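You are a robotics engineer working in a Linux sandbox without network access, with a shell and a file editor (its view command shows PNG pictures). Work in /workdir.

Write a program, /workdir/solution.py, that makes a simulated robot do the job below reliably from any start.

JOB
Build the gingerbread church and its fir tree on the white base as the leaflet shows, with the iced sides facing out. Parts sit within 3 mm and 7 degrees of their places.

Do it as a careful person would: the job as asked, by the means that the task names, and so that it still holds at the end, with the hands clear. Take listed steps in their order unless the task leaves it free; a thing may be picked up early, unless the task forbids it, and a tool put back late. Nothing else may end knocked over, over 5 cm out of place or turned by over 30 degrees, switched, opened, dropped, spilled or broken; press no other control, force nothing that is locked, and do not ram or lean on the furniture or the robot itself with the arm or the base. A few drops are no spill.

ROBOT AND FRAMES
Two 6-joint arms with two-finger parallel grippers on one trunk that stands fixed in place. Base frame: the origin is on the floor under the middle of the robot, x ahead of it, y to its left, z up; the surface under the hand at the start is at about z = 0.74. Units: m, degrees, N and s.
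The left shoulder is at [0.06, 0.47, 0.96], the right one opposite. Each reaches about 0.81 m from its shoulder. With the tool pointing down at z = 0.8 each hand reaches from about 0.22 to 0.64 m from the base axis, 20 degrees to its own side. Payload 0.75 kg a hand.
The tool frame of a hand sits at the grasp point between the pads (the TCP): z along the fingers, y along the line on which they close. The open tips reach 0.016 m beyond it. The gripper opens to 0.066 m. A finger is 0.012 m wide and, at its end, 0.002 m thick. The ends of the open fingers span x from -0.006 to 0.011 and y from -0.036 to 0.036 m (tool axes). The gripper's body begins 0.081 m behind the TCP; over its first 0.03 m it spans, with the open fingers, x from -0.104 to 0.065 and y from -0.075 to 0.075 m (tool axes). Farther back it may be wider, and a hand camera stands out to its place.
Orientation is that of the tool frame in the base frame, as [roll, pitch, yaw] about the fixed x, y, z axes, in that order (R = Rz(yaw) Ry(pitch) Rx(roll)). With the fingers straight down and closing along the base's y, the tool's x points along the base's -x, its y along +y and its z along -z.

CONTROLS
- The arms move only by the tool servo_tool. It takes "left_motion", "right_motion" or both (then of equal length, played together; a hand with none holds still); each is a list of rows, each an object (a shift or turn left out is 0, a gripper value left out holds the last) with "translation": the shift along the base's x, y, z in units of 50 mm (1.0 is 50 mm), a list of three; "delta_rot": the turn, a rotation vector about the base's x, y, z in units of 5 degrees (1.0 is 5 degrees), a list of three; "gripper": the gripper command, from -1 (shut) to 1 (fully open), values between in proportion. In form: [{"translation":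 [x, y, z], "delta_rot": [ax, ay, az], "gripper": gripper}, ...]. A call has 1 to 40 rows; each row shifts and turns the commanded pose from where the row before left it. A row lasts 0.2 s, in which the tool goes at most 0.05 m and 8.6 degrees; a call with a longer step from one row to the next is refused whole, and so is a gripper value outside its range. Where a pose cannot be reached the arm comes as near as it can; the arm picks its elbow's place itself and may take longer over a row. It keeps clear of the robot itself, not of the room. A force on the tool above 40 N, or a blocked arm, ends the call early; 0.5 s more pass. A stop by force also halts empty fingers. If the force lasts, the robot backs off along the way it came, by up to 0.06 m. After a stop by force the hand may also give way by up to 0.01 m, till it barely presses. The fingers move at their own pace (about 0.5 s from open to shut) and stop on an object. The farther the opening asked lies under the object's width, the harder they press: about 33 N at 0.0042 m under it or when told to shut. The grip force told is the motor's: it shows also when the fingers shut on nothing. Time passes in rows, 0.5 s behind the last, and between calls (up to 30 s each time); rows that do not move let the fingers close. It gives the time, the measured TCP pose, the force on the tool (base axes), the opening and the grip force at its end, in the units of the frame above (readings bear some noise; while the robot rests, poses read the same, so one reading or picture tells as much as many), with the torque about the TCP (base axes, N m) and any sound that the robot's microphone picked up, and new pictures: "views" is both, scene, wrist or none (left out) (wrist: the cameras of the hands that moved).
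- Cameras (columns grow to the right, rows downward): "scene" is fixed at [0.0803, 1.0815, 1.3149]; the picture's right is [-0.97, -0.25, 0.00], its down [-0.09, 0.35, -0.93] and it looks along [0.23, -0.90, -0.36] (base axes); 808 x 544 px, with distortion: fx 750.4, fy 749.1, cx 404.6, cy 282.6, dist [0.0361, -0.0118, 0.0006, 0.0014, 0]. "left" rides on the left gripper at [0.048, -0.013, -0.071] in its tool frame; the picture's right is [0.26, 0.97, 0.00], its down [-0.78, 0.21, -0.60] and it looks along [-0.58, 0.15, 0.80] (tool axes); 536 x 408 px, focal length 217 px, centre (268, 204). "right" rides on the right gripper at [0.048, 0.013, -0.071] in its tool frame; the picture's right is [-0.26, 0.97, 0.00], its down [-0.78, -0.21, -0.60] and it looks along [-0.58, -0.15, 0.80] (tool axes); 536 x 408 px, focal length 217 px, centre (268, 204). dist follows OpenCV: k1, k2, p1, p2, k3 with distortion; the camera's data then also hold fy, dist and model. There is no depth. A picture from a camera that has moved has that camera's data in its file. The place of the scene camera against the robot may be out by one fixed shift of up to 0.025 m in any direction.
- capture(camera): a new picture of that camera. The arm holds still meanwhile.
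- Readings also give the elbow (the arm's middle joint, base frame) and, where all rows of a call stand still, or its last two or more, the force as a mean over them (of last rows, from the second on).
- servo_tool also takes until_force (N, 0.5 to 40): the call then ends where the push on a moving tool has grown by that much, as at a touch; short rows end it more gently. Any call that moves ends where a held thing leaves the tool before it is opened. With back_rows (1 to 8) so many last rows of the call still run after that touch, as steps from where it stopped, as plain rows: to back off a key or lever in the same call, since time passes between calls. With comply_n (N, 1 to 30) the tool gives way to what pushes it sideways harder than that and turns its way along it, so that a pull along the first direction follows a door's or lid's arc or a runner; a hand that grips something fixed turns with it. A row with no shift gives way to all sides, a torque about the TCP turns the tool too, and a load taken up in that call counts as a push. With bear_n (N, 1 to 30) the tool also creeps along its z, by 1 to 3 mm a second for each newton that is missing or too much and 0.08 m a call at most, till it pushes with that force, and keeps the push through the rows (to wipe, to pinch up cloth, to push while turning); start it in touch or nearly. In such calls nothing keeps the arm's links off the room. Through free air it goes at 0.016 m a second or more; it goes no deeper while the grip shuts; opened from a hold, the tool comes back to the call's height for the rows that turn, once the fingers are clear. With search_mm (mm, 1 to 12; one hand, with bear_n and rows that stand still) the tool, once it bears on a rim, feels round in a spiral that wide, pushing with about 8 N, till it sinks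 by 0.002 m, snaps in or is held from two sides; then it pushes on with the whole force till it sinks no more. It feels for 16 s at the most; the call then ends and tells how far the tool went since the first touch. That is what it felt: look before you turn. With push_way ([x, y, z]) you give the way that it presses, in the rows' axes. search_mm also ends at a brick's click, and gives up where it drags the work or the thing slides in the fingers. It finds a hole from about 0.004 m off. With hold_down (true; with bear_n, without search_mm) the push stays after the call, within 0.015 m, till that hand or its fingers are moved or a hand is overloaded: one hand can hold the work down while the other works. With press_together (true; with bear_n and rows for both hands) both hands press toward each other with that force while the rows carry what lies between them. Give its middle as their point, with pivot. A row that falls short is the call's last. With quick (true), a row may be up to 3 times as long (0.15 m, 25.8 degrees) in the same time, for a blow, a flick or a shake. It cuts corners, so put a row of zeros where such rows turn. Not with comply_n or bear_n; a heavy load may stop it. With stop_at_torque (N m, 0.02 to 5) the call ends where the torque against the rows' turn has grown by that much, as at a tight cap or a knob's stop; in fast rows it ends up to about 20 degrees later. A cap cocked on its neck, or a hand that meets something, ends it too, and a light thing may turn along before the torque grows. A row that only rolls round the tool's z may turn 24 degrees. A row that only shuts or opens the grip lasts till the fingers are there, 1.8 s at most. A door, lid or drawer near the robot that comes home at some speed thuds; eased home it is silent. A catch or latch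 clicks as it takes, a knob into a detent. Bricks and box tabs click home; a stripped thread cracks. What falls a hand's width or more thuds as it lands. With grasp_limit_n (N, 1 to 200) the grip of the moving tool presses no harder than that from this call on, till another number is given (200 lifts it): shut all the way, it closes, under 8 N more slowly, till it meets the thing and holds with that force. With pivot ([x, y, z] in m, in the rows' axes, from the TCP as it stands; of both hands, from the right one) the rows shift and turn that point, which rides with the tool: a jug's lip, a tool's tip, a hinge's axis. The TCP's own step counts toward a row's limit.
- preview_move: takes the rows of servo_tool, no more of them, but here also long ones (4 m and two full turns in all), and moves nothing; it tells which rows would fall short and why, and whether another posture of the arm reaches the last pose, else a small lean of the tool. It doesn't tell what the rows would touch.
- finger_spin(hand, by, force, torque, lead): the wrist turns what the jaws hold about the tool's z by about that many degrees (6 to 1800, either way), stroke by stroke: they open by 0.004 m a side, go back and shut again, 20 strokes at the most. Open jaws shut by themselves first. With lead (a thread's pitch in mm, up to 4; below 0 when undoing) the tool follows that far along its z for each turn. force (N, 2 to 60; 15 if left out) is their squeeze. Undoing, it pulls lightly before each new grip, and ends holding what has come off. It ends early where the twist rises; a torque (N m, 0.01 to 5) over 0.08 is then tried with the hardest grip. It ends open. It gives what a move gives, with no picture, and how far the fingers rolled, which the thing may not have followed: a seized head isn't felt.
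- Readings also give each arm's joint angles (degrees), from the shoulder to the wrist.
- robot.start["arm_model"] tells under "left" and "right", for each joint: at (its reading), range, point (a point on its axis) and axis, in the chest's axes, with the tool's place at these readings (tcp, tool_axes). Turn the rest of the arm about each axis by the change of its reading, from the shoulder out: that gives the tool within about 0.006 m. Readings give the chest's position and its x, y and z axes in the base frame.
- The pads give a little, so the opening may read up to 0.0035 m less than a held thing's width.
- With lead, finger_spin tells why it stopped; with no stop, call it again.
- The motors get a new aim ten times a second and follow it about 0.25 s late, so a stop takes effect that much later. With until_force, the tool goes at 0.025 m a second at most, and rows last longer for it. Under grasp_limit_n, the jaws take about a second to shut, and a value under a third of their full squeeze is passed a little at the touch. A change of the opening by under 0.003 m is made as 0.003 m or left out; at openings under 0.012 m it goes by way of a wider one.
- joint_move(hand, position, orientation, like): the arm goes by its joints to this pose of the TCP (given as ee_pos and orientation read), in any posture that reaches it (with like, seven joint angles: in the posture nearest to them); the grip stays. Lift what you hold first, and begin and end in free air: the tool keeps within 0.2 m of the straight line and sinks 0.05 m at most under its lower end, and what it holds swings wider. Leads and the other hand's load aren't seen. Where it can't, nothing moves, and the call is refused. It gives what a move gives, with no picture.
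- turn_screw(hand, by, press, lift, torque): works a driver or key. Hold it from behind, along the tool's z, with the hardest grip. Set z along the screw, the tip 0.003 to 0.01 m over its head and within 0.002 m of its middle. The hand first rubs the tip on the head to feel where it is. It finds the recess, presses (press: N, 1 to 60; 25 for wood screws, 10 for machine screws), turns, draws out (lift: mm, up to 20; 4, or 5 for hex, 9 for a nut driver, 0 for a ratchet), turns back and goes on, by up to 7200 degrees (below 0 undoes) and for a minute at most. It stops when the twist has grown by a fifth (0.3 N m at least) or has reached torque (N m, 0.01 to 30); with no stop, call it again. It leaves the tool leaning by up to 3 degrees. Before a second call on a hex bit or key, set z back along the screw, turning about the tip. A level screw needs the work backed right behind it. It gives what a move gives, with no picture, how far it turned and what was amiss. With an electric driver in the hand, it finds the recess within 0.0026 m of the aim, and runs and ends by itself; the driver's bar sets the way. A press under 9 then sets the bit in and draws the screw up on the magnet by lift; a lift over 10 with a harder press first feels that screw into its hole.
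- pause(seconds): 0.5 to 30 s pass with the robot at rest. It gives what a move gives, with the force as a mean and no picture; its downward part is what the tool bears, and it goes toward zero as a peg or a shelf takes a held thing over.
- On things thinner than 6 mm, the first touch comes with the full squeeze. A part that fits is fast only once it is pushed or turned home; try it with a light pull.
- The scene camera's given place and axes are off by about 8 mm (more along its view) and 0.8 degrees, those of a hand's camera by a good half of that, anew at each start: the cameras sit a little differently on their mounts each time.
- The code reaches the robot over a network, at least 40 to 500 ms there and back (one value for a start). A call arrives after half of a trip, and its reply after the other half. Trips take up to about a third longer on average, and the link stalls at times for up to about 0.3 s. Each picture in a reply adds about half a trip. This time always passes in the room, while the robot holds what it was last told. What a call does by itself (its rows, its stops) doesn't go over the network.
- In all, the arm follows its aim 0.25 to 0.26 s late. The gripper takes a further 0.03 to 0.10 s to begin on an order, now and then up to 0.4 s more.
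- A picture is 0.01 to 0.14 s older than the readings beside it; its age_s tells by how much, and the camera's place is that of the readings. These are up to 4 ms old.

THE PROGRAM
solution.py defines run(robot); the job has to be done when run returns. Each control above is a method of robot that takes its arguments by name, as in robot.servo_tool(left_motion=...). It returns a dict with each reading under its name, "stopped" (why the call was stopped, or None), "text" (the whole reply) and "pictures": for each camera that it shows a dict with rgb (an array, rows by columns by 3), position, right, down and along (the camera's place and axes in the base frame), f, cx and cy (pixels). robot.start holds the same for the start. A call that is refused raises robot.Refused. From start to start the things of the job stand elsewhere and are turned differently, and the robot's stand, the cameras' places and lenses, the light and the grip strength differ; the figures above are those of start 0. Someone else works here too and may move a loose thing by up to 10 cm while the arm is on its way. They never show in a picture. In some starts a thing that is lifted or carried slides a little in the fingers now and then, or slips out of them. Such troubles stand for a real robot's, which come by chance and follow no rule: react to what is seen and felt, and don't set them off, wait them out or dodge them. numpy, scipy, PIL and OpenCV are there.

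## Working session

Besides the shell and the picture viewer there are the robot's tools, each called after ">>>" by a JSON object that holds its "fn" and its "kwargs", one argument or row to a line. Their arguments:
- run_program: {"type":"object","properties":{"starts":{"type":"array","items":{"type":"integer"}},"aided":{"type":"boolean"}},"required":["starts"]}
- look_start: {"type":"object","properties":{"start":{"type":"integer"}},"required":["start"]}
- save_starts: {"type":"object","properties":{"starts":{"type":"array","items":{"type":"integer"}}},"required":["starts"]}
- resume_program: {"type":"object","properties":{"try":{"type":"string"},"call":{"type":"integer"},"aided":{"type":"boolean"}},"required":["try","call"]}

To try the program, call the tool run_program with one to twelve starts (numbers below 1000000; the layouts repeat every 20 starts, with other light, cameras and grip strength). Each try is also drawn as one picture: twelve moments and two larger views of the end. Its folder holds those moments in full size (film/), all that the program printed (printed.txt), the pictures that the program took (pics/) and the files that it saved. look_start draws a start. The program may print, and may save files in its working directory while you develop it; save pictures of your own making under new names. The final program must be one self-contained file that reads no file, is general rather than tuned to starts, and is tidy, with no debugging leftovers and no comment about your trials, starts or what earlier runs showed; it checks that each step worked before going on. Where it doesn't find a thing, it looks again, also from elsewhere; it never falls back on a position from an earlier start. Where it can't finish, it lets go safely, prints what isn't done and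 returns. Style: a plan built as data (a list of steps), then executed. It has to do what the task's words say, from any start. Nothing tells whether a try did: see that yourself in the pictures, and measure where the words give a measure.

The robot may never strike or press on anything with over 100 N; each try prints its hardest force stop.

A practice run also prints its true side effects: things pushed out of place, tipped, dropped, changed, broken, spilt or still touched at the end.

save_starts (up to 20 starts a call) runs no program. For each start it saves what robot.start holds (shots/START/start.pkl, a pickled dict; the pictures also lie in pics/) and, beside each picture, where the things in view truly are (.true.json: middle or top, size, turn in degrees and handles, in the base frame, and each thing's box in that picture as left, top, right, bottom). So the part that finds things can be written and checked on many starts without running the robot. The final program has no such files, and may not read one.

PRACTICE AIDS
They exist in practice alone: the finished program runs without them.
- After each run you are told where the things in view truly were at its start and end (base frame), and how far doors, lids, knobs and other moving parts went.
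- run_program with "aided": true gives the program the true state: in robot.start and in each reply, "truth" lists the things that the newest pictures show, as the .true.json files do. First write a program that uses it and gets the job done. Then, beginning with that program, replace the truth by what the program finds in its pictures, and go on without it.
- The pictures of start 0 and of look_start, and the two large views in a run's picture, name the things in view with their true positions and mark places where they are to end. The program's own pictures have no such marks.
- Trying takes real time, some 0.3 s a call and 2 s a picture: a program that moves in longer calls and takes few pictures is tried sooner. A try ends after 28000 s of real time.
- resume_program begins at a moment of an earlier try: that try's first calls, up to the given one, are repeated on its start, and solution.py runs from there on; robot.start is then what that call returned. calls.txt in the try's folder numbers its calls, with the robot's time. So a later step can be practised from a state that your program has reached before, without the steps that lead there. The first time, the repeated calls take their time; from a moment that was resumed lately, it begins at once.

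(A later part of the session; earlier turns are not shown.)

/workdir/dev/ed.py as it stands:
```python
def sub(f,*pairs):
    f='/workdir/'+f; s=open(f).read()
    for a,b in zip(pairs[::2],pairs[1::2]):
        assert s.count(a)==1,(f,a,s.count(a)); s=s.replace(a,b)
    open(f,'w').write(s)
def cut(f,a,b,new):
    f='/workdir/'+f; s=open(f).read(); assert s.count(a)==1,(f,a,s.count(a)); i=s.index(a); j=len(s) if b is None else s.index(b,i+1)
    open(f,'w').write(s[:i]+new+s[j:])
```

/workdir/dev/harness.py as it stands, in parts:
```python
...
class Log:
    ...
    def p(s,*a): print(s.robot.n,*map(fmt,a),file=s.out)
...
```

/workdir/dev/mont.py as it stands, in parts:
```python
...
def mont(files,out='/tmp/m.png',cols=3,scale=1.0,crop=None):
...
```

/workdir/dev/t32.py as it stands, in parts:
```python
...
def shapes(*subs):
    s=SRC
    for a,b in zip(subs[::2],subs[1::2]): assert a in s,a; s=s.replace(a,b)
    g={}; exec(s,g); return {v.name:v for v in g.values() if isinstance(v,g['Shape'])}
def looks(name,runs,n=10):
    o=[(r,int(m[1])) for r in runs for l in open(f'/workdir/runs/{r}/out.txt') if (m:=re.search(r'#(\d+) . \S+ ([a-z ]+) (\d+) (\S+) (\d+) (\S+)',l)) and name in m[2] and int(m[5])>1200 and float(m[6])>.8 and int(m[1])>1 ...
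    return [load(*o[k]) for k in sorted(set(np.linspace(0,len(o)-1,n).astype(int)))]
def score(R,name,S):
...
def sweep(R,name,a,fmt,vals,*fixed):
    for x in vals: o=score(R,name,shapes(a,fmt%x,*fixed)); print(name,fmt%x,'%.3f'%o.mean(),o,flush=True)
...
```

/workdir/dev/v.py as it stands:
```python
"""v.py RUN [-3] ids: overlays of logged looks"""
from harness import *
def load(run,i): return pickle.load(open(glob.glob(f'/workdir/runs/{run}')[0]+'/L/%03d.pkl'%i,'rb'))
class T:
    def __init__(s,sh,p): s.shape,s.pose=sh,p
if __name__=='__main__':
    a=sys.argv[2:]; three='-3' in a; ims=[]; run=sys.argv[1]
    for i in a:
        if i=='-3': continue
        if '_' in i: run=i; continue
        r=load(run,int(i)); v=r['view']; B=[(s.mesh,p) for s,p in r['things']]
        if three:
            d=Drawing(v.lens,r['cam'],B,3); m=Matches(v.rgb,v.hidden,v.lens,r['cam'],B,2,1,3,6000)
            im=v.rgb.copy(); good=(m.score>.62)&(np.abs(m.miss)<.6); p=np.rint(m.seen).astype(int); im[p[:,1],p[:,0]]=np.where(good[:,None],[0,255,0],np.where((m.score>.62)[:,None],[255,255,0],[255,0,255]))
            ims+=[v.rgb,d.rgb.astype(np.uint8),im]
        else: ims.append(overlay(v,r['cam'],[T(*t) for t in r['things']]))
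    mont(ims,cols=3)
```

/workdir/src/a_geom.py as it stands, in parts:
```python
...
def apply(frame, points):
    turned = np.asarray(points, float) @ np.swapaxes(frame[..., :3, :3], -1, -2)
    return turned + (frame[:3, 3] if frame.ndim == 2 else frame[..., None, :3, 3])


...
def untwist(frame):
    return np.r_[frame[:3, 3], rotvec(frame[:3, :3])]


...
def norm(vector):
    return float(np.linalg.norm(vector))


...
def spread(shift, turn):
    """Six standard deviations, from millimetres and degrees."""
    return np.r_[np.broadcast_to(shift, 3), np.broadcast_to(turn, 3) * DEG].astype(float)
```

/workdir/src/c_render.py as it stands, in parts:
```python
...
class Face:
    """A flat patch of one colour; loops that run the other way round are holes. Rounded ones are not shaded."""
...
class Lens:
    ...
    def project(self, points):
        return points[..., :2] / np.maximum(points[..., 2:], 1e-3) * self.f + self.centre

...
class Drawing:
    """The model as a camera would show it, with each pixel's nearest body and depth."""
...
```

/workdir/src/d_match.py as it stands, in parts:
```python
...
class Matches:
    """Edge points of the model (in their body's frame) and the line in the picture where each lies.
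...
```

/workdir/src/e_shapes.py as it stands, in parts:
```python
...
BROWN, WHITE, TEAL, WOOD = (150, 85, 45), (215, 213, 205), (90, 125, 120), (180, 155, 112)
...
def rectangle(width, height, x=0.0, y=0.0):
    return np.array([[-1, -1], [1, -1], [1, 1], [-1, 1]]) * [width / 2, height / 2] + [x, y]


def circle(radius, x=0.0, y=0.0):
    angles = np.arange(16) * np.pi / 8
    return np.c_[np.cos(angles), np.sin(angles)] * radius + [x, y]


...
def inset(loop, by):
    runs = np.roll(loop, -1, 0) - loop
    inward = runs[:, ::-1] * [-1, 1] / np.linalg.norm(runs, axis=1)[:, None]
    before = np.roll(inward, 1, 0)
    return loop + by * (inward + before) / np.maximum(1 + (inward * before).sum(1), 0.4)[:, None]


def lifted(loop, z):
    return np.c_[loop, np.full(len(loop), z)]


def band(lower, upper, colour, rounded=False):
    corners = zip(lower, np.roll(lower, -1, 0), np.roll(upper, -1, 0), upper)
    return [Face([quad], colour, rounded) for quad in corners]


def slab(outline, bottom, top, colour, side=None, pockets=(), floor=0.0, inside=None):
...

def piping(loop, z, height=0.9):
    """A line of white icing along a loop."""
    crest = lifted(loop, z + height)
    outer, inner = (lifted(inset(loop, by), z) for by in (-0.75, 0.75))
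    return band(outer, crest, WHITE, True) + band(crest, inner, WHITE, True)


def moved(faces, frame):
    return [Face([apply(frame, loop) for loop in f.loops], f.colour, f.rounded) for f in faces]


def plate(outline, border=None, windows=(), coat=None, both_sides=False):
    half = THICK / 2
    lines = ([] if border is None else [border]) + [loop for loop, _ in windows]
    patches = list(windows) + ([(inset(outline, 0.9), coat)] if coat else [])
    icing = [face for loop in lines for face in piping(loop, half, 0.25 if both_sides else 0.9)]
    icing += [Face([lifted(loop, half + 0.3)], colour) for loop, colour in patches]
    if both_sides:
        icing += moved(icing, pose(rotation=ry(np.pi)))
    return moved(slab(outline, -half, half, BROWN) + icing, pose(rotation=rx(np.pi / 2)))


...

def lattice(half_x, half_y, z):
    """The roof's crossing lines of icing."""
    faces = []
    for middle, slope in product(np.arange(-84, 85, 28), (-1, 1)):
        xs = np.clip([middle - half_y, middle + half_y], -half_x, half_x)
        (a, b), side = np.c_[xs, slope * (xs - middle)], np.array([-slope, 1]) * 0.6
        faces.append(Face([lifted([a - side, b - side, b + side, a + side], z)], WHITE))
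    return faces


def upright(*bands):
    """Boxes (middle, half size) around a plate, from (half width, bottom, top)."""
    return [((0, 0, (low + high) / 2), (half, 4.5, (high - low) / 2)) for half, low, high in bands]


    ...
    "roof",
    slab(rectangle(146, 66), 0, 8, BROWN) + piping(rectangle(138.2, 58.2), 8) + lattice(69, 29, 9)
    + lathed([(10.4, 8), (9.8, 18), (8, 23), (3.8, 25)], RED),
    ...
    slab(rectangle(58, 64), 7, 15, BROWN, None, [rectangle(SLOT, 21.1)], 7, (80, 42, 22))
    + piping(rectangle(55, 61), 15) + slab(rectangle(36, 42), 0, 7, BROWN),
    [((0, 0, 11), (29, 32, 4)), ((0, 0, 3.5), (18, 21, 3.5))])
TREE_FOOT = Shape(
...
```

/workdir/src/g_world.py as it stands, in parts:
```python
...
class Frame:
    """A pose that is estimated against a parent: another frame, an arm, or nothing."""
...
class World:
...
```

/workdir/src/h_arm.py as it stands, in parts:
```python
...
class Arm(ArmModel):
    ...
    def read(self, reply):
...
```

```bash
cd /workdir/dev && cat t32.py; cat mont.py; python3 v.py 015_start13 -3 80 82 83
```

```text
from v import *
import re
SRC=open('/workdir/src/e_shapes.py').read()
def shapes(*subs):
    s=SRC
    for a,b in zip(subs[::2],subs[1::2]): assert a in s,a; s=s.replace(a,b)
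    g={}; exec(s,g); return {v.name:v for v in g.values() if isinstance(v,g['Shape'])}
def looks(name,runs,n=10):
    o=[(r,int(m[1])) for r in runs for l in open(f'/workdir/runs/{r}/out.txt') if (m:=re.search(r'#(\d+) . \S+ ([a-z ]+) (\d+) (\S+) (\d+) (\S+)',l)) and name in m[2] and int(m[5])>1200 and float(m[6])>.8 and int(m[1])>11]
    return [load(*o[k]) for k in sorted(set(np.linspace(0,len(o)-1,n).astype(int)))]
def score(R,name,S):
    o=[]
    for r in R:
        w=World(); cam=Frame(w,None,r['cam'],spread(.5,.3)); v=r['view']
        if 'own' not in r: d=Drawing(v.lens.scaled(.5),r['cam'],[(s.mesh,p) for s,p in r['things']],1); r['own']=set(np.unique(d.owner))|{0}
        for i,(s,p) in enumerate(r['things']):
            if i in r['own']: w.add(S.get(s.name,s),None,p,spread(1,1))
        w.fit(v,cam,CLOSE[1:]); t=max([t for t in w.things if name in t.name],key=lambda t:t.area)
        m=Matches(v.rgb,v.hidden,v.lens,cam.pose,[(t.shape.mesh,t.pose) for t in w.things],2); k=m.body==w.things.index(t)
        o.append(np.mean(np.clip((m.score[k]-.55)/.4,0,1)/(1+(m.miss[k]/.6)**2)))
    return np.array(o)
def sweep(R,name,a,fmt,vals,*fixed):
    for x in vals: o=score(R,name,shapes(a,fmt%x,*fixed)); print(name,fmt%x,'%.3f'%o.mean(),o,flush=True)
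if __name__=='__main__':
    runs=['015_start13','013_start20']
    if sys.argv[1]=='a':
        R=looks('wall',runs,16); sweep(R,'wall','else 1.1','else %s',(.3,.5,.7,.9,1.1)); sweep(R,'wall','(-0.75, 0.75)','(-%s, %s)',[(x,x) for x in (.6,.9,1.05)],'else 1.1','else 0.7')
    else:
        R=looks('spire foot',runs+['015_start20']); sweep(R,'spire foot','0.4 if','%s if',(.1,.25,.4,.6))
        R=looks('roof',runs[:1],8); sweep(R,'roof','58.2), 8)','58.2), 8, %s)',(.3,.7,1.1)); sweep(R,'roof','29, 9)','29, %s)',(8.1,8.4,8.7),'58.2), 8)','58.2), 8, .7)')
        R=looks('lid',runs[:1],8); sweep(R,'lid','61), 15)','61), 15, %s)',(.3,.7,1.1))
        R=looks('stick',runs[:1],8); sweep(R,'stick','(5, -65), (5, 65)','(%s, -65), (%s, 65)',[(x,x) for x in (4.8,5,5.2)])
import sys
from PIL import Image, ImageDraw
def mont(files,out='/tmp/m.png',cols=3,scale=1.0,crop=None):
    ims=[Image.open(f).convert('RGB') if isinstance(f,str) else Image.fromarray(f) for f in files]
    if crop: ims=[i.crop(crop) for i in ims]
    ims=[i.resize((int(i.width*scale),int(i.height*scale)),Image.BICUBIC) for i in ims]
    w=max(i.width for i in ims);h=max(i.height for i in ims)
    rows=(len(ims)+cols-1)//cols
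    M=Image.new('RGB',(w*min(cols,len(ims)),h*rows))
    for k,i in enumerate(ims):
        if isinstance(files[k],str): ImageDraw.Draw(i).text((2,2),files[k].split('/')[-1],fill=(255,255,0))
        else: ImageDraw.Draw(i).text((2,2),str(k),fill=(255,255,0))
        M.paste(i,((k%cols)*w,(k//cols)*h))
    M.save(out)
if __name__=='__main__':
    mont(sys.argv[3:],cols=int(sys.argv[1]),scale=float(sys.argv[2]))
```

View /tmp/m.png

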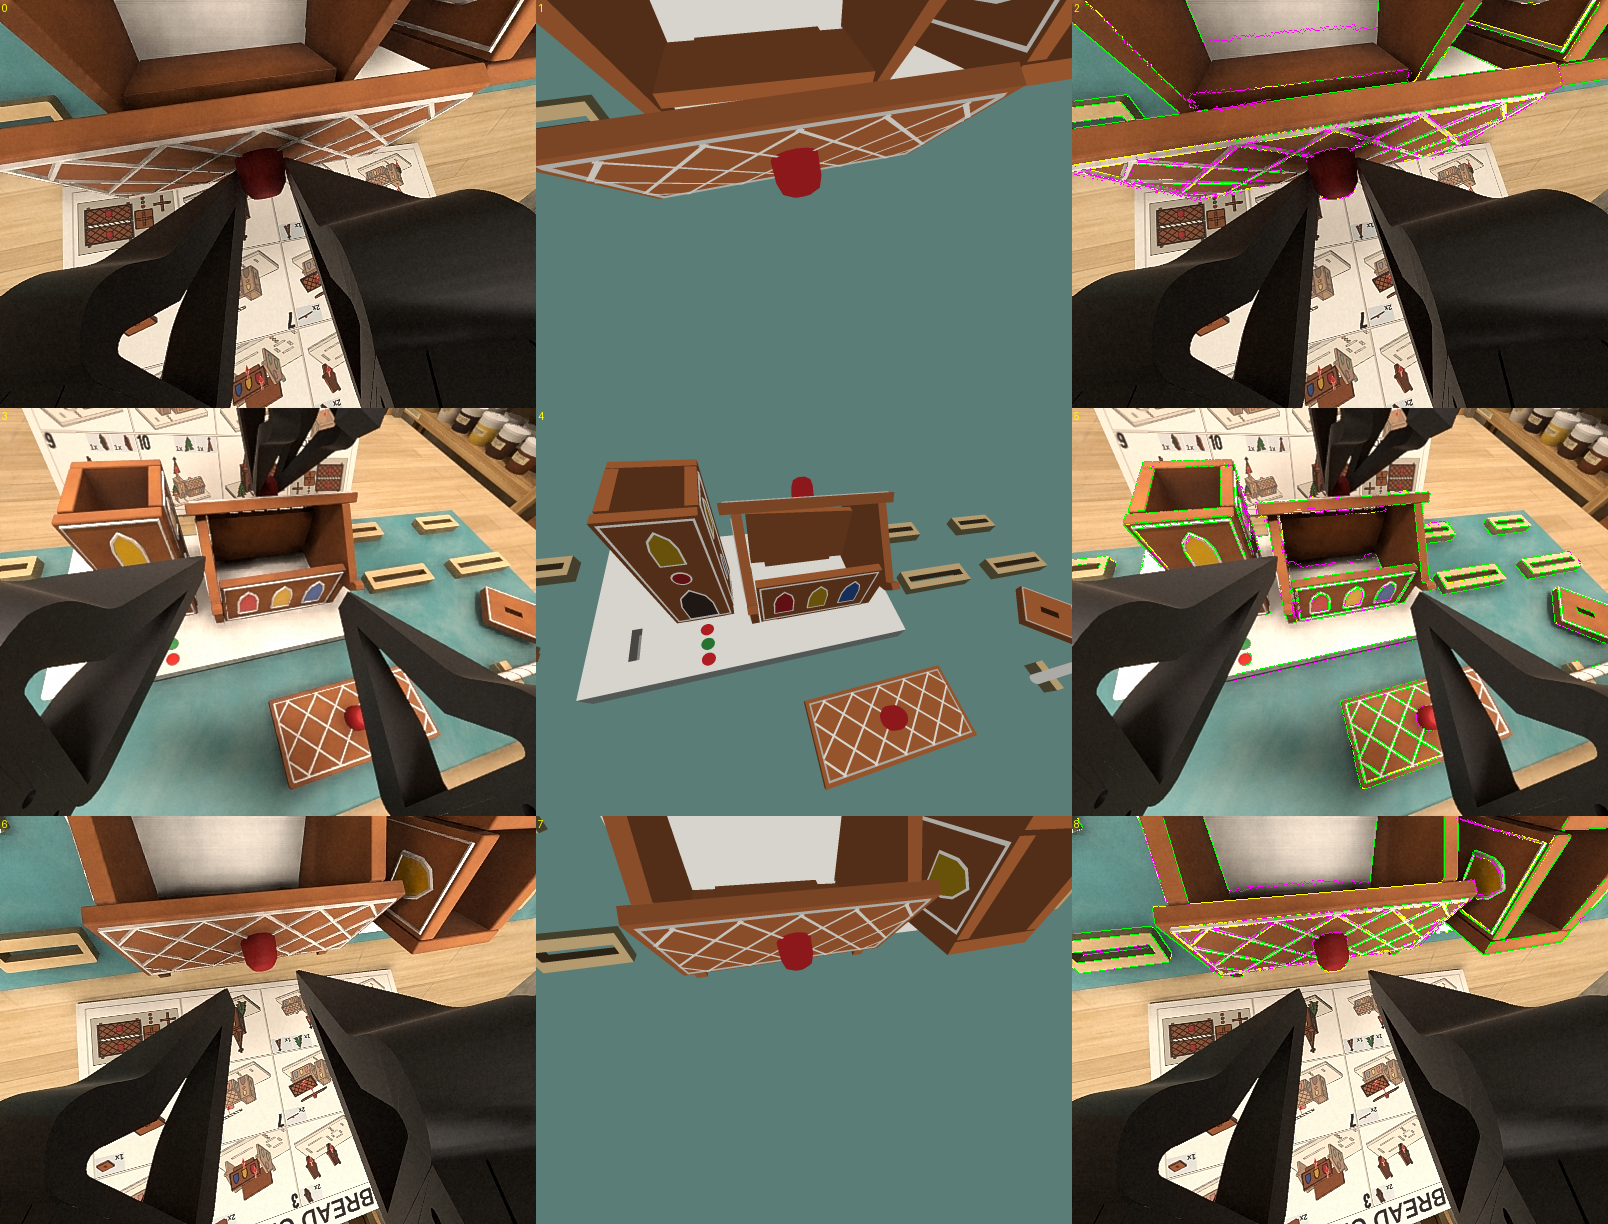

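```bash
cd /workdir/dev && cat > t33.py <<'E'
from v import *
ims=[]
for i,(x0,y0) in [(80,(300,50)),(86,(330,40)),(99,(130,20)),(94,(170,100))]:
    r=load('015_start13',i); v=r['view']; B=[(s.mesh,p) for s,p in r['things']]; d=Drawing(v.lens,r['cam'],B,3)
    for im in (v.rgb,d.rgb.astype(np.uint8)): ims.append(cv2.resize(im[y0:y0+110,x0:x0+190],None,fx=3.6,fy=3.6,interpolation=cv2.INTER_CUBIC))
mont(ims,cols=2)
E
python3 t33.py
```

```text
(no output)
```

View /tmp/m.png

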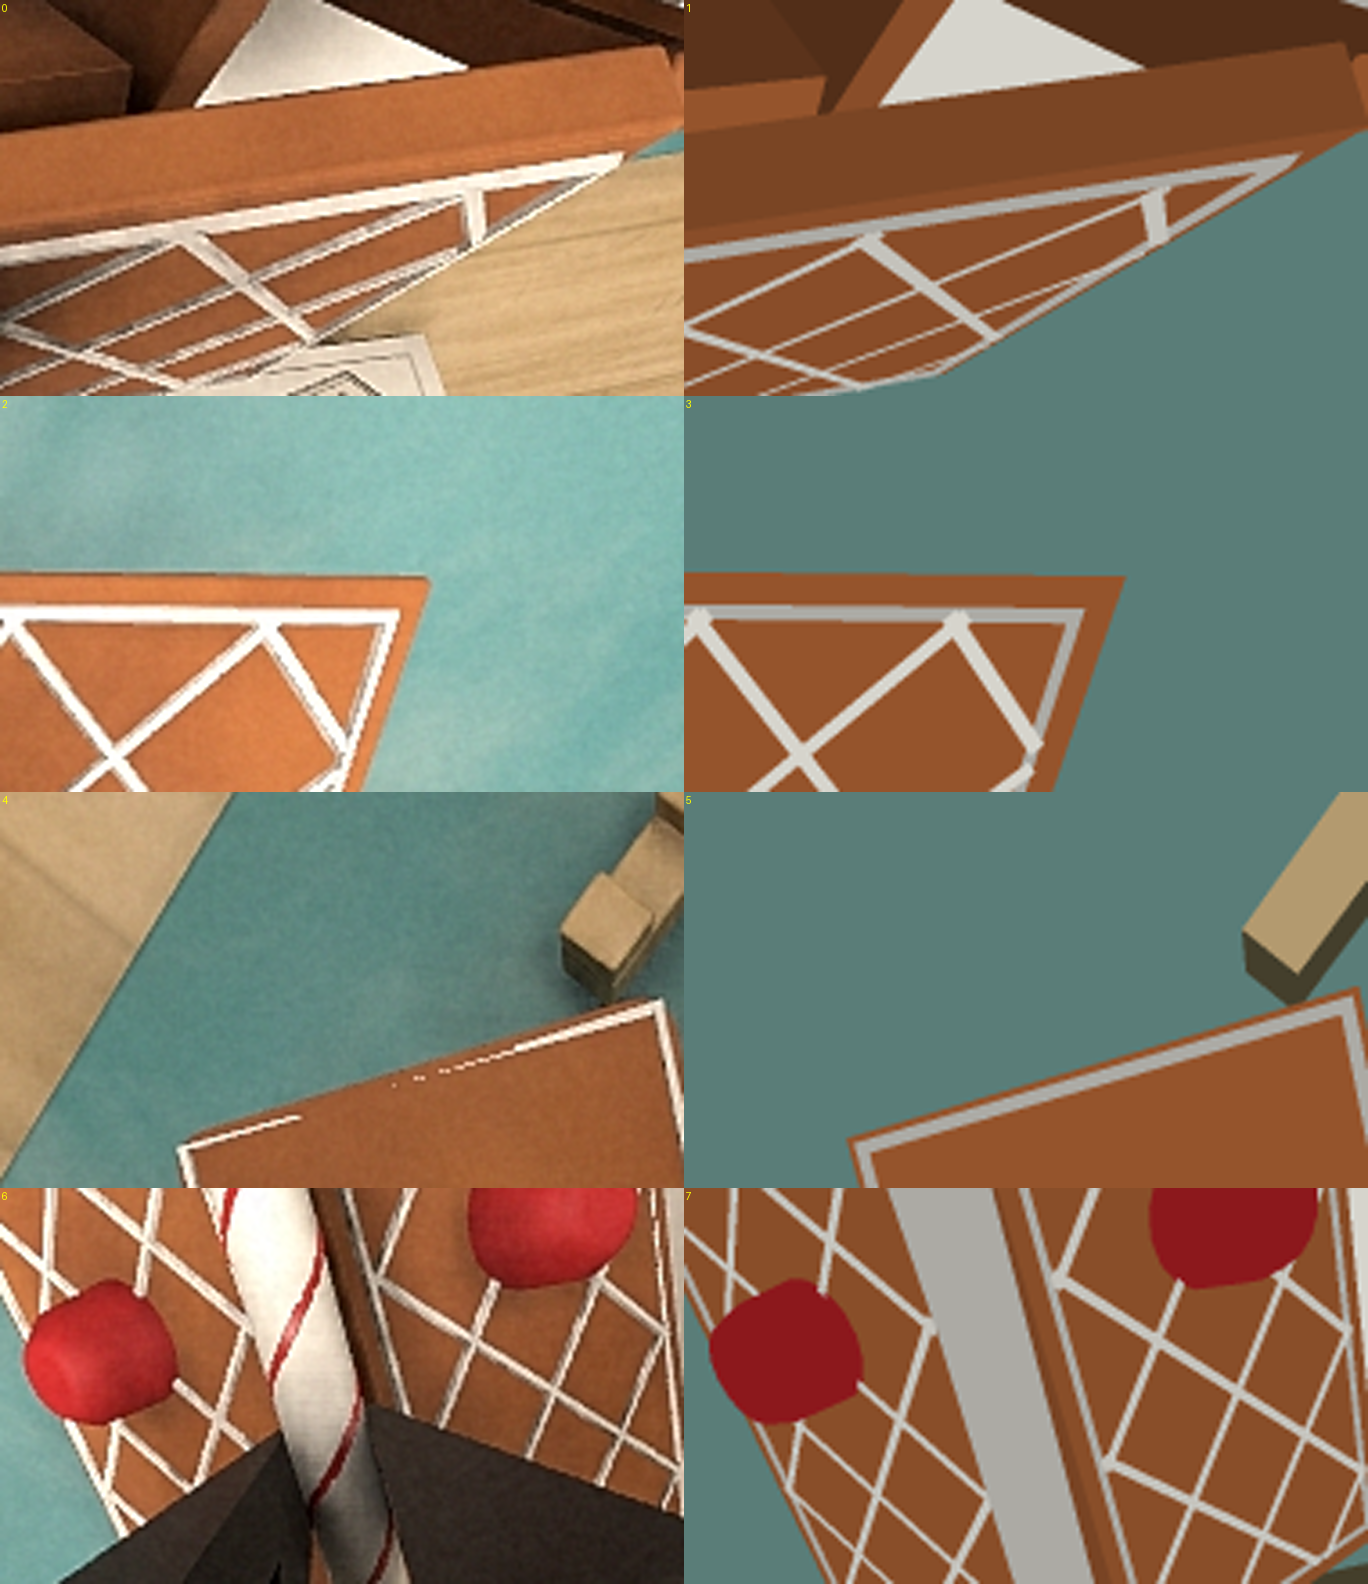

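```bash
cd /workdir/dev && cp ../src/e_shapes.py /tmp/e_old.py && python3 - <<'E'
from ed import *
cut('src/e_shapes.py','def lattice(','def upright','''def lattice(z):
    """The roof's crossing lines of icing."""
    faces = []
    for middle, slope in product(np.arange(-84, 85, 28), (-15 / 14, 15 / 14)):
        xs = np.clip([middle - 28, middle + 28], -70, 70)
        ends, side = np.c_[xs, slope * (xs - middle)], np.array([-slope, 1]) * 0.5
        for sign in (1, -1):
            quad = np.vstack([lifted(ends, z + 1.1), lifted(ends[::-1] + sign * side, z)])
            faces.append(Face([quad[::sign]], WHITE, True))
    return faces


''')
sub('src/e_shapes.py','piping(rectangle(138.2, 58.2), 8) + lattice(69, 29, 9)','piping(rectangle(140, 60), 8, 1.1) + lattice(8)')
E
cat > t34.py <<'E'
from t32 import *
import t32
R=[load('015_start13',i) for i in (77,78,80,83,85,87,90,94)]
if sys.argv[1]=='a':
    new=t32.SRC; t32.SRC=open('/tmp/e_old.py').read(); print('old',score(R,'roof',shapes())); t32.SRC=new
    for h in (.7,1.1,1.5): print(h,(o:=score(R,'roof',shapes('z + 1.1','z + %s'%h,'8, 1.1','8, %s'%h))),o.mean())
    sweep(R,'roof','[-slope, 1]) * 0.5','[-slope, 1]) * %s',(.4,.6))
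else:
    sweep(R,'roof','rectangle(146, 66)','rectangle(%s, %s)',[(145.4,65.4),(145,65),(145.7,65.7)])
    sweep(R,'roof','rectangle(140, 60)','rectangle(%s, %s)',[(139.5,59.5),(140.5,60.5)])
E
time (python3 t34.py a & python3 t34.py b; wait)
```

```text
roof rectangle(145.4, 65.4) 0.158 [0.24 0.07 0.19 0.25 0.09 0.08 0.19 0.16]
roof rectangle(145, 65) 0.149 [0.25 0.06 0.17 0.24 0.06 0.07 0.18 0.17]
roof rectangle(145.7, 65.7) 0.176 [0.24 0.09 0.19 0.26 0.12 0.15 0.2  0.17]
roof rectangle(139.5, 59.5) 0.189 [0.24 0.14 0.2  0.25 0.14 0.15 0.21 0.19]
old [0.33 0.17 0.16 0.22 0.35 0.23 0.35 0.28]
0.7 [0.21 0.08 0.15 0.23 0.13 0.16 0.2  0.2 ] 0.1703175530157196
1.1 [0.25 0.1  0.2  0.26 0.13 0.16 0.2  0.19] 0.1850973719094789
1.5 [0.26 0.11 0.19 0.26 0.12 0.08 0.2  0.18] 0.17537607929460197
roof [-slope, 1]) * 0.4 0.181 [0.25 0.1  0.2  0.26 0.13 0.15 0.2  0.17]
roof rectangle(140.5, 60.5) 0.176 [0.26 0.08 0.19 0.25 0.12 0.16 0.18 0.17]
roof [-slope, 1]) * 0.6 0.183 [0.25 0.1  0.2  0.26 0.13 0.16 0.19 0.18]
real	0m16.521s
user	0m28.401s
sys	0m1.261s
```

```bash
cd /workdir/dev && cat > t35.py <<'E'
from v import *
ims=[]
for i in (84,85):
    r=load('015_start13',i); v=r['view']; P=min([p for s,p in r['things'] if s.name=='roof'],key=lambda p:norm(p[:3,3]-r['cam'][:3,3]))
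    k=9; X,Y=np.meshgrid(np.arange(-78*k,78*k)/k,np.arange(-37*k,37*k)/k)
    uv=v.lens.project(apply(inv(r['cam'])@P,np.dstack([X,Y,X*0+9]))).astype(np.float32)
    im=cv2.remap(v.rgb,uv,None,cv2.INTER_CUBIC); print(apply(inv(P),r['cam'][:3,3]))
    for x in np.arange(-70,71,14):
        for y in (-29,-14,0,14,29): cv2.circle(im,(int((x+78)*k),int((y+37)*k)),2,(0,0,255),-1)
    ims.append(im)
mont(ims,cols=1)
E
python3 t35.py
```

```text
[ -8.14 -24.72 146.89]
[ -5.88 -31.2  107.15]
```

View /tmp/m.png

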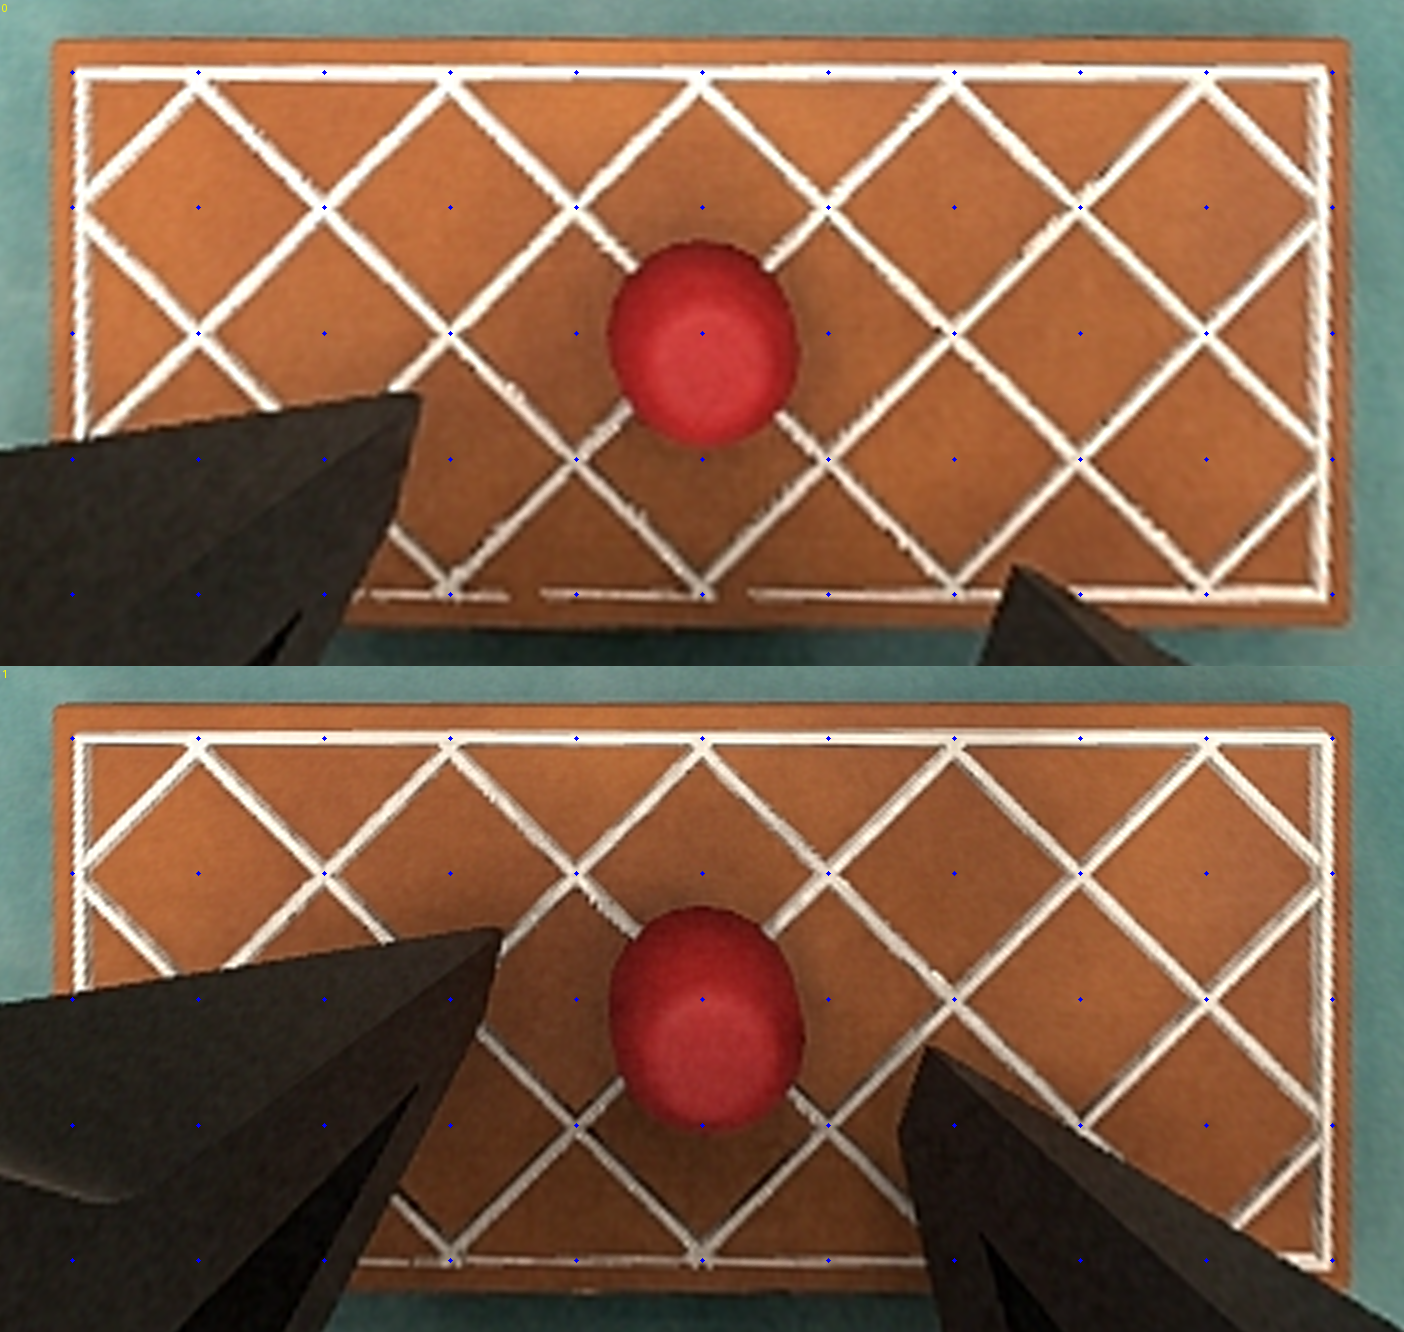

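```bash
cd /workdir/dev && python3 - <<'E'
from ed import *
cut('src/e_shapes.py','def lattice(','def upright','''def lattice(z):
    """The roof's border and its crossing lines of icing."""
    faces = piping(rectangle(138, 58), z)
    for middle, slope in product(np.arange(-84, 85, 28), (-1, 1)):
        low, high = np.clip([middle - 29, middle + 29], -69, 69)
        bead = slab(rectangle((high - low) * np.sqrt(2), 1.3), 0, 1.0, WHITE)
        faces += moved(bead[0:5:2], at((low + high) / 2, slope * ((low + high) / 2 - middle), z, 45 * slope))
    return faces


''')
sub('src/e_shapes.py','piping(rectangle(140, 60), 8, 1.1) + lattice(8)','lattice(8)')
cut('src/e_shapes.py','def piping(','def moved','''def piping(loop, z, height=1.0):
    """A line of white icing along a loop."""
    outer, inner = inset(loop, -0.65), inset(loop, 0.65)[::-1]
    sides = [band(lifted(edge, z), lifted(edge, z + height), WHITE) for edge in (outer, inner)]
    return [Face([lifted(outer, z + height), lifted(inner, z + height)], WHITE, True), *sides[0], *sides[1]]


''')
sub('src/e_shapes.py','both_sides else 0.9','both_sides else 1.0')
E
cat > t34.py <<'E'
from t32 import *
import t32
name=sys.argv[1]
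R=[load('015_start13',i) for i in (77,78,80,83,85,86,87,90,94)] if name=='roof' else looks('wall',['015_start13','015_start20','013_start20'],14)
new=t32.SRC; t32.SRC=open('/tmp/e_old.py').read(); print('old',(o:=score(R,name,shapes())),o.mean()); t32.SRC=new
for h in (.6,.9,1.2,1.5):
  for w in (1.1,1.4,1.7): print(h,w,(o:=score(R,name,shapes('0, 1.0, W','0, %s, W'%h,'height=1.0','height=%s'%h,'else 1.0','else %s'%h,'0.65)','%s)'%(w/2),'(2), 1.3','(2), %s'%w))),'%.3f'%o.mean())
E
time (python3 t34.py roof > /tmp/a & python3 t34.py wall; wait; cat /tmp/a)
```

```text
old [0.45 0.25 0.63 0.37 0.45 0.69 0.22 0.73 0.6  0.48 0.25 0.73 0.6  0.32] 0.4838697028187621
0.6 1.1 [0.46 0.26 0.63 0.39 0.45 0.69 0.22 0.73 0.61 0.48 0.27 0.73 0.58 0.33] 0.488
0.6 1.4 [0.46 0.26 0.63 0.39 0.46 0.69 0.23 0.73 0.61 0.48 0.27 0.73 0.59 0.37] 0.493
0.6 1.7 [0.46 0.26 0.63 0.39 0.45 0.69 0.23 0.73 0.61 0.49 0.27 0.73 0.59 0.29] 0.487
0.9 1.1 [0.45 0.25 0.63 0.36 0.46 0.69 0.25 0.73 0.62 0.48 0.28 0.73 0.59 0.37] 0.493
0.9 1.4 [0.45 0.25 0.63 0.35 0.45 0.69 0.23 0.73 0.62 0.48 0.28 0.73 0.59 0.3 ] 0.485
0.9 1.7 [0.45 0.25 0.63 0.34 0.42 0.69 0.22 0.73 0.62 0.48 0.28 0.73 0.6  0.24] 0.478
1.2 1.1 [0.45 0.25 0.64 0.28 0.44 0.7  0.23 0.73 0.58 0.48 0.27 0.73 0.59 0.38] 0.482
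1.2 1.4 [0.44 0.26 0.63 0.27 0.43 0.7  0.23 0.73 0.57 0.48 0.27 0.73 0.6  0.31] 0.474
1.2 1.7 [0.44 0.26 0.63 0.26 0.39 0.7  0.23 0.72 0.56 0.48 0.27 0.73 0.6  0.26] 0.467
1.5 1.1 [0.44 0.26 0.64 0.21 0.42 0.7  0.22 0.72 0.5  0.47 0.26 0.73 0.6  0.38] 0.467
1.5 1.4 [0.44 0.26 0.63 0.2  0.4  0.7  0.2  0.72 0.5  0.47 0.26 0.72 0.59 0.33] 0.459
1.5 1.7 [0.44 0.26 0.63 0.19 0.36 0.69 0.23 0.72 0.49 0.47 0.26 0.71 0.6  0.28] 0.453
old [0.33 0.17 0.16 0.22 0.35 0.34 0.23 0.35 0.28] 0.26912086164040877
0.6 1.1 [0.29 0.14 0.16 0.28 0.37 0.33 0.26 0.4  0.28] 0.278
0.6 1.4 [0.31 0.14 0.18 0.28 0.37 0.35 0.25 0.41 0.31] 0.289
0.6 1.7 [0.31 0.14 0.21 0.29 0.34 0.33 0.24 0.36 0.3 ] 0.280
0.9 1.1 [0.33 0.18 0.21 0.27 0.39 0.34 0.27 0.41 0.31] 0.302
0.9 1.4 [0.35 0.19 0.23 0.3  0.39 0.36 0.27 0.42 0.32] 0.314
0.9 1.7 [0.35 0.18 0.23 0.3  0.35 0.33 0.24 0.36 0.28] 0.292
1.2 1.1 [0.34 0.19 0.21 0.29 0.42 0.36 0.28 0.42 0.33] 0.316
1.2 1.4 [0.35 0.19 0.21 0.28 0.41 0.37 0.27 0.42 0.3 ] 0.313
1.2 1.7 [0.33 0.17 0.2  0.25 0.35 0.33 0.24 0.36 0.24] 0.276
1.5 1.1 [0.3  0.07 0.2  0.25 0.44 0.37 0.29 0.43 0.31] 0.295
1.5 1.4 [0.29 0.07 0.18 0.23 0.42 0.38 0.28 0.43 0.26] 0.280
1.5 1.7 [0.25 0.07 0.16 0.2  0.33 0.33 0.23 0.35 0.2 ] 0.237
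real	0m56.873s
user	1m30.529s
sys	0m4.577s
```

```bash
cd /workdir/dev && python3 - <<'E'
from ed import *
sub('src/e_shapes.py','both_sides else 1.0','both_sides else 0.7','height=1.0','height','58), z)','58), z, 1.1)','0, 1.0, W','0, 1.1, W',"""
    + piping(rectangle(55, 61), 15) + slab""","""
    + slab""")
E
cat > t36.py <<'E'
from v import *
ims=[]
for i,name in zip(*[iter(sys.argv[2:])]*2):
    r=load(sys.argv[1],int(i)); v=r['view']; w=World(); cam=Frame(w,None,r['cam'],spread(.5,.3))
    for s,p in r['things']: w.add(s,None,p,spread(2,2))
    w.fit(v,cam,WIDE); t=max([t for t in w.things if name in t.name],key=lambda t:t.area); j=w.things.index(t)
    print(i,t.match,e6(untwist(inv(inv(r['cam'])@r['things'][j][1])@inv(cam.pose)@t.pose)))
    m=Matches(v.rgb,v.hidden,v.lens,cam.pose,[(t.shape.mesh,t.pose) for t in w.things],2); k=m.body==j
    p=m.seen[k]; c=(p.min(0)+p.max(0))/2; z=min(760/np.ptp(p[:,0]),400/np.ptp(p[:,1])); M=np.array([[z,0,400-z*c[0]],[0,z,220-z*c[1]]]); im=v.rgb.copy(); im[v.hidden]//=3; im=cv2.warpAffine(im,M,(800,440),flags=cv2.INTER_CUBIC)
    for q,s,mi,a in zip(p,m.score[k],m.miss[k],m.across[k]):
        q0=(q-mi*a)*z+M[:,2]; cv2.line(im,tuple(np.rint(q0).astype(int).tolist()),tuple(np.rint(q0+(mi*a*z*3 if s>.62 else 0)).astype(int).tolist()),(0,255,0) if s>.8 else (0,0,255) if s>.62 else (255,0,255),1 if s>.62 else 2)
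    ims.append(im)
mont(ims,cols=2)
E
python3 t36.py 015_start13 86 roof 80 roof 99 lid 105 'tree foot' 115 'spire foot' 93 stick
```

```text
86 0.5317276516905975 [-0.06 0.11 -0.64 | -0.52 -0.28 0.16]
80 0.45248152059134106 [0.21 -0.04 0.08 | 0.42 0.17 0.19]
99 0.48083067092651754 [-0.15 -0.26 0.23 | -0.01 1.00 0.77]
105 0.2926829268292683 [-0.04 -0.02 0.05 | -0.04 0.12 0.01]
115 0.4937888198757764 [0.09 0.66 0.21 | -0.16 -0.39 -0.15]
93 0.654639175257732 [0.11 0.18 -1.15 | -0.04 1.00 0.23]
```

View /tmp/m.png

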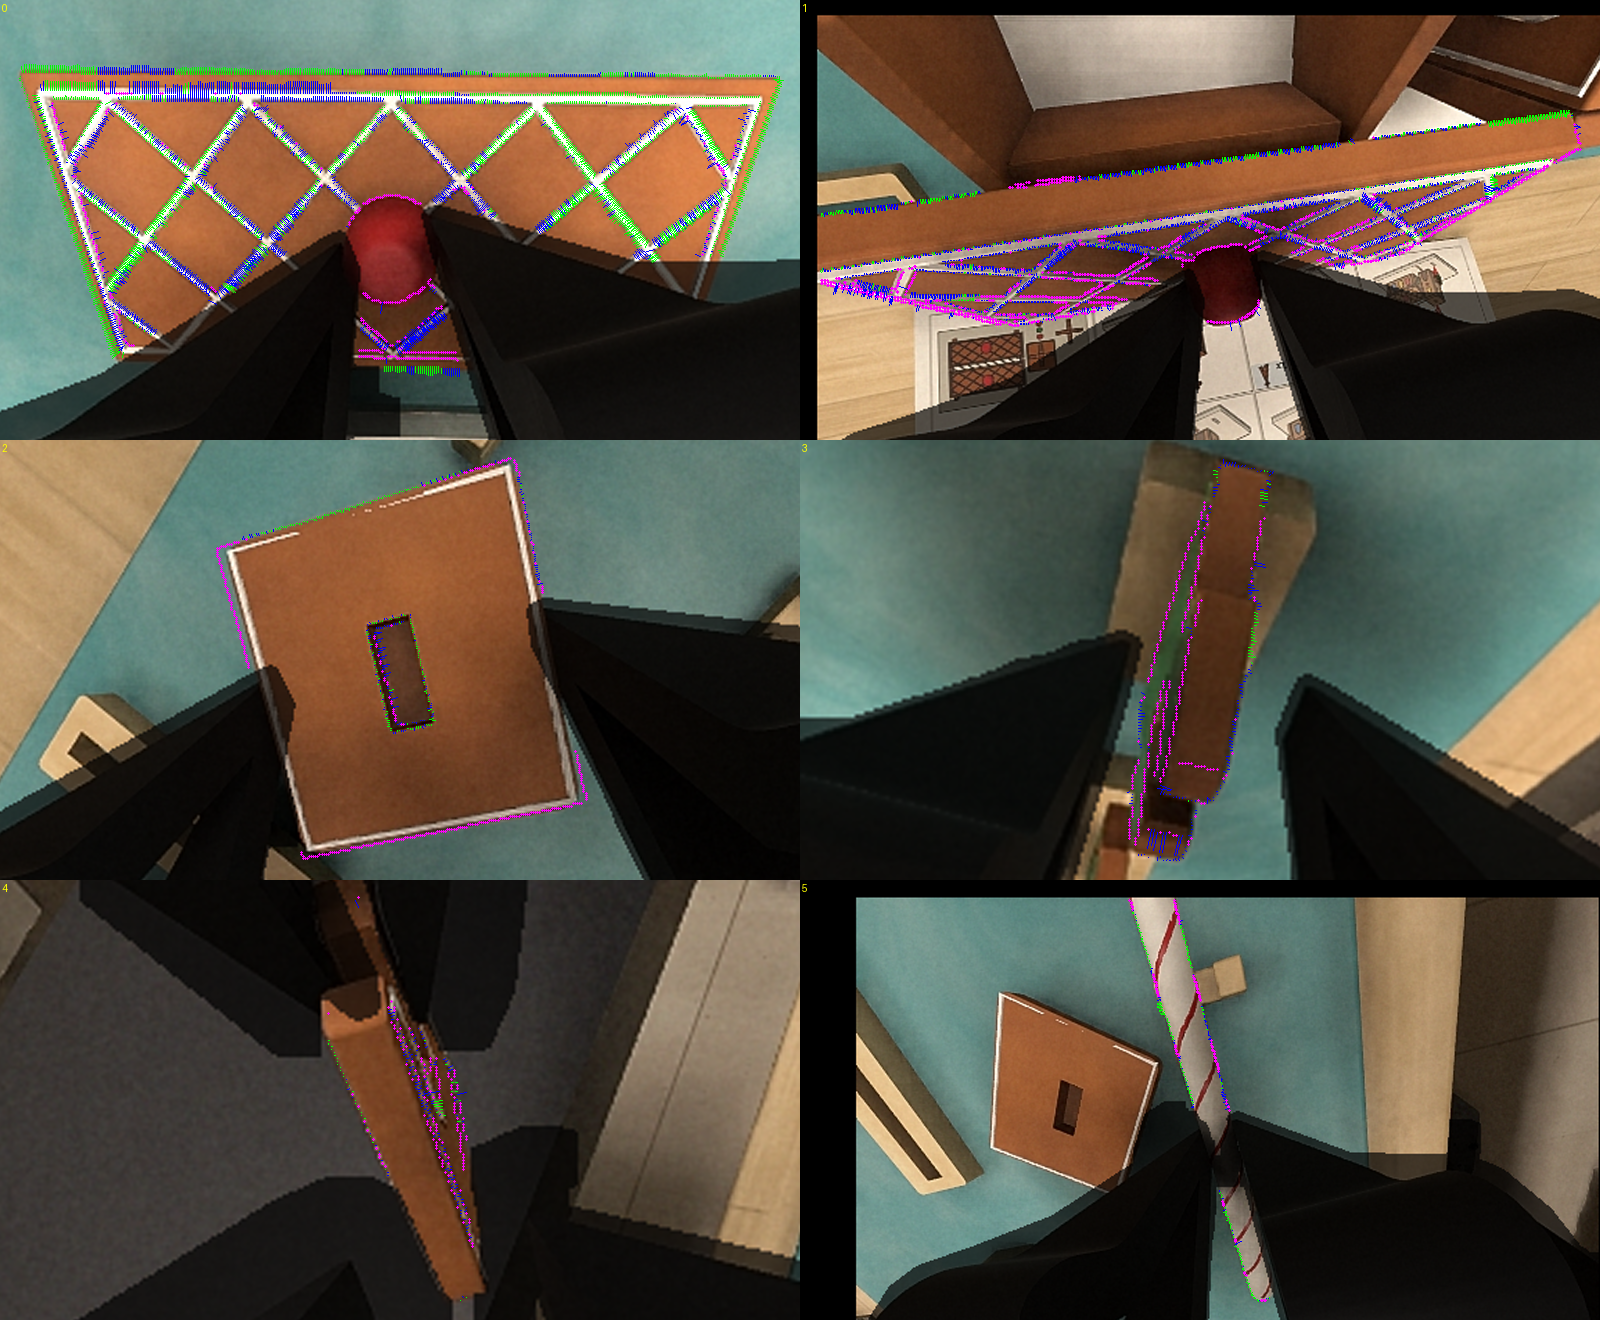

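```bash
cd /workdir/dev && python3 t36.py 015_start13 85 roof 87 roof 98 lid 103 lid; python3 -c "
import pickle
s=pickle.load(open('/workdir/shots/13/start.pkl','rb'))
print({k:v for k,v in s['pictures']['right'].items() if k!='rgb'})"
```

```text
85 0.7094170403587444 [-0.10 0.06 0.05 | 0.06 -0.15 -0.00]
87 0.4769550996134404 [-0.00 -0.03 0.19 | -0.47 0.10 0.01]
98 0.5259938837920489 [0.21 -0.29 1.07 | -1.19 -0.32 0.03]
103 0.3149171270718232 [0.74 2.31 -4.72 | 2.74 -3.80 -0.94]
{'position': array([ 0.2598, -0.3184,  1.1371]), 'right': array([ 0.2537,  0.9672, -0.0103]), 'down': array([ 0.782 , -0.1989,  0.5906]), 'along': array([ 0.5693, -0.1578, -0.8069]), 'f': 216.9, 'cx': 268.0, 'cy': 204.0, 'age_s': 0.08}
```

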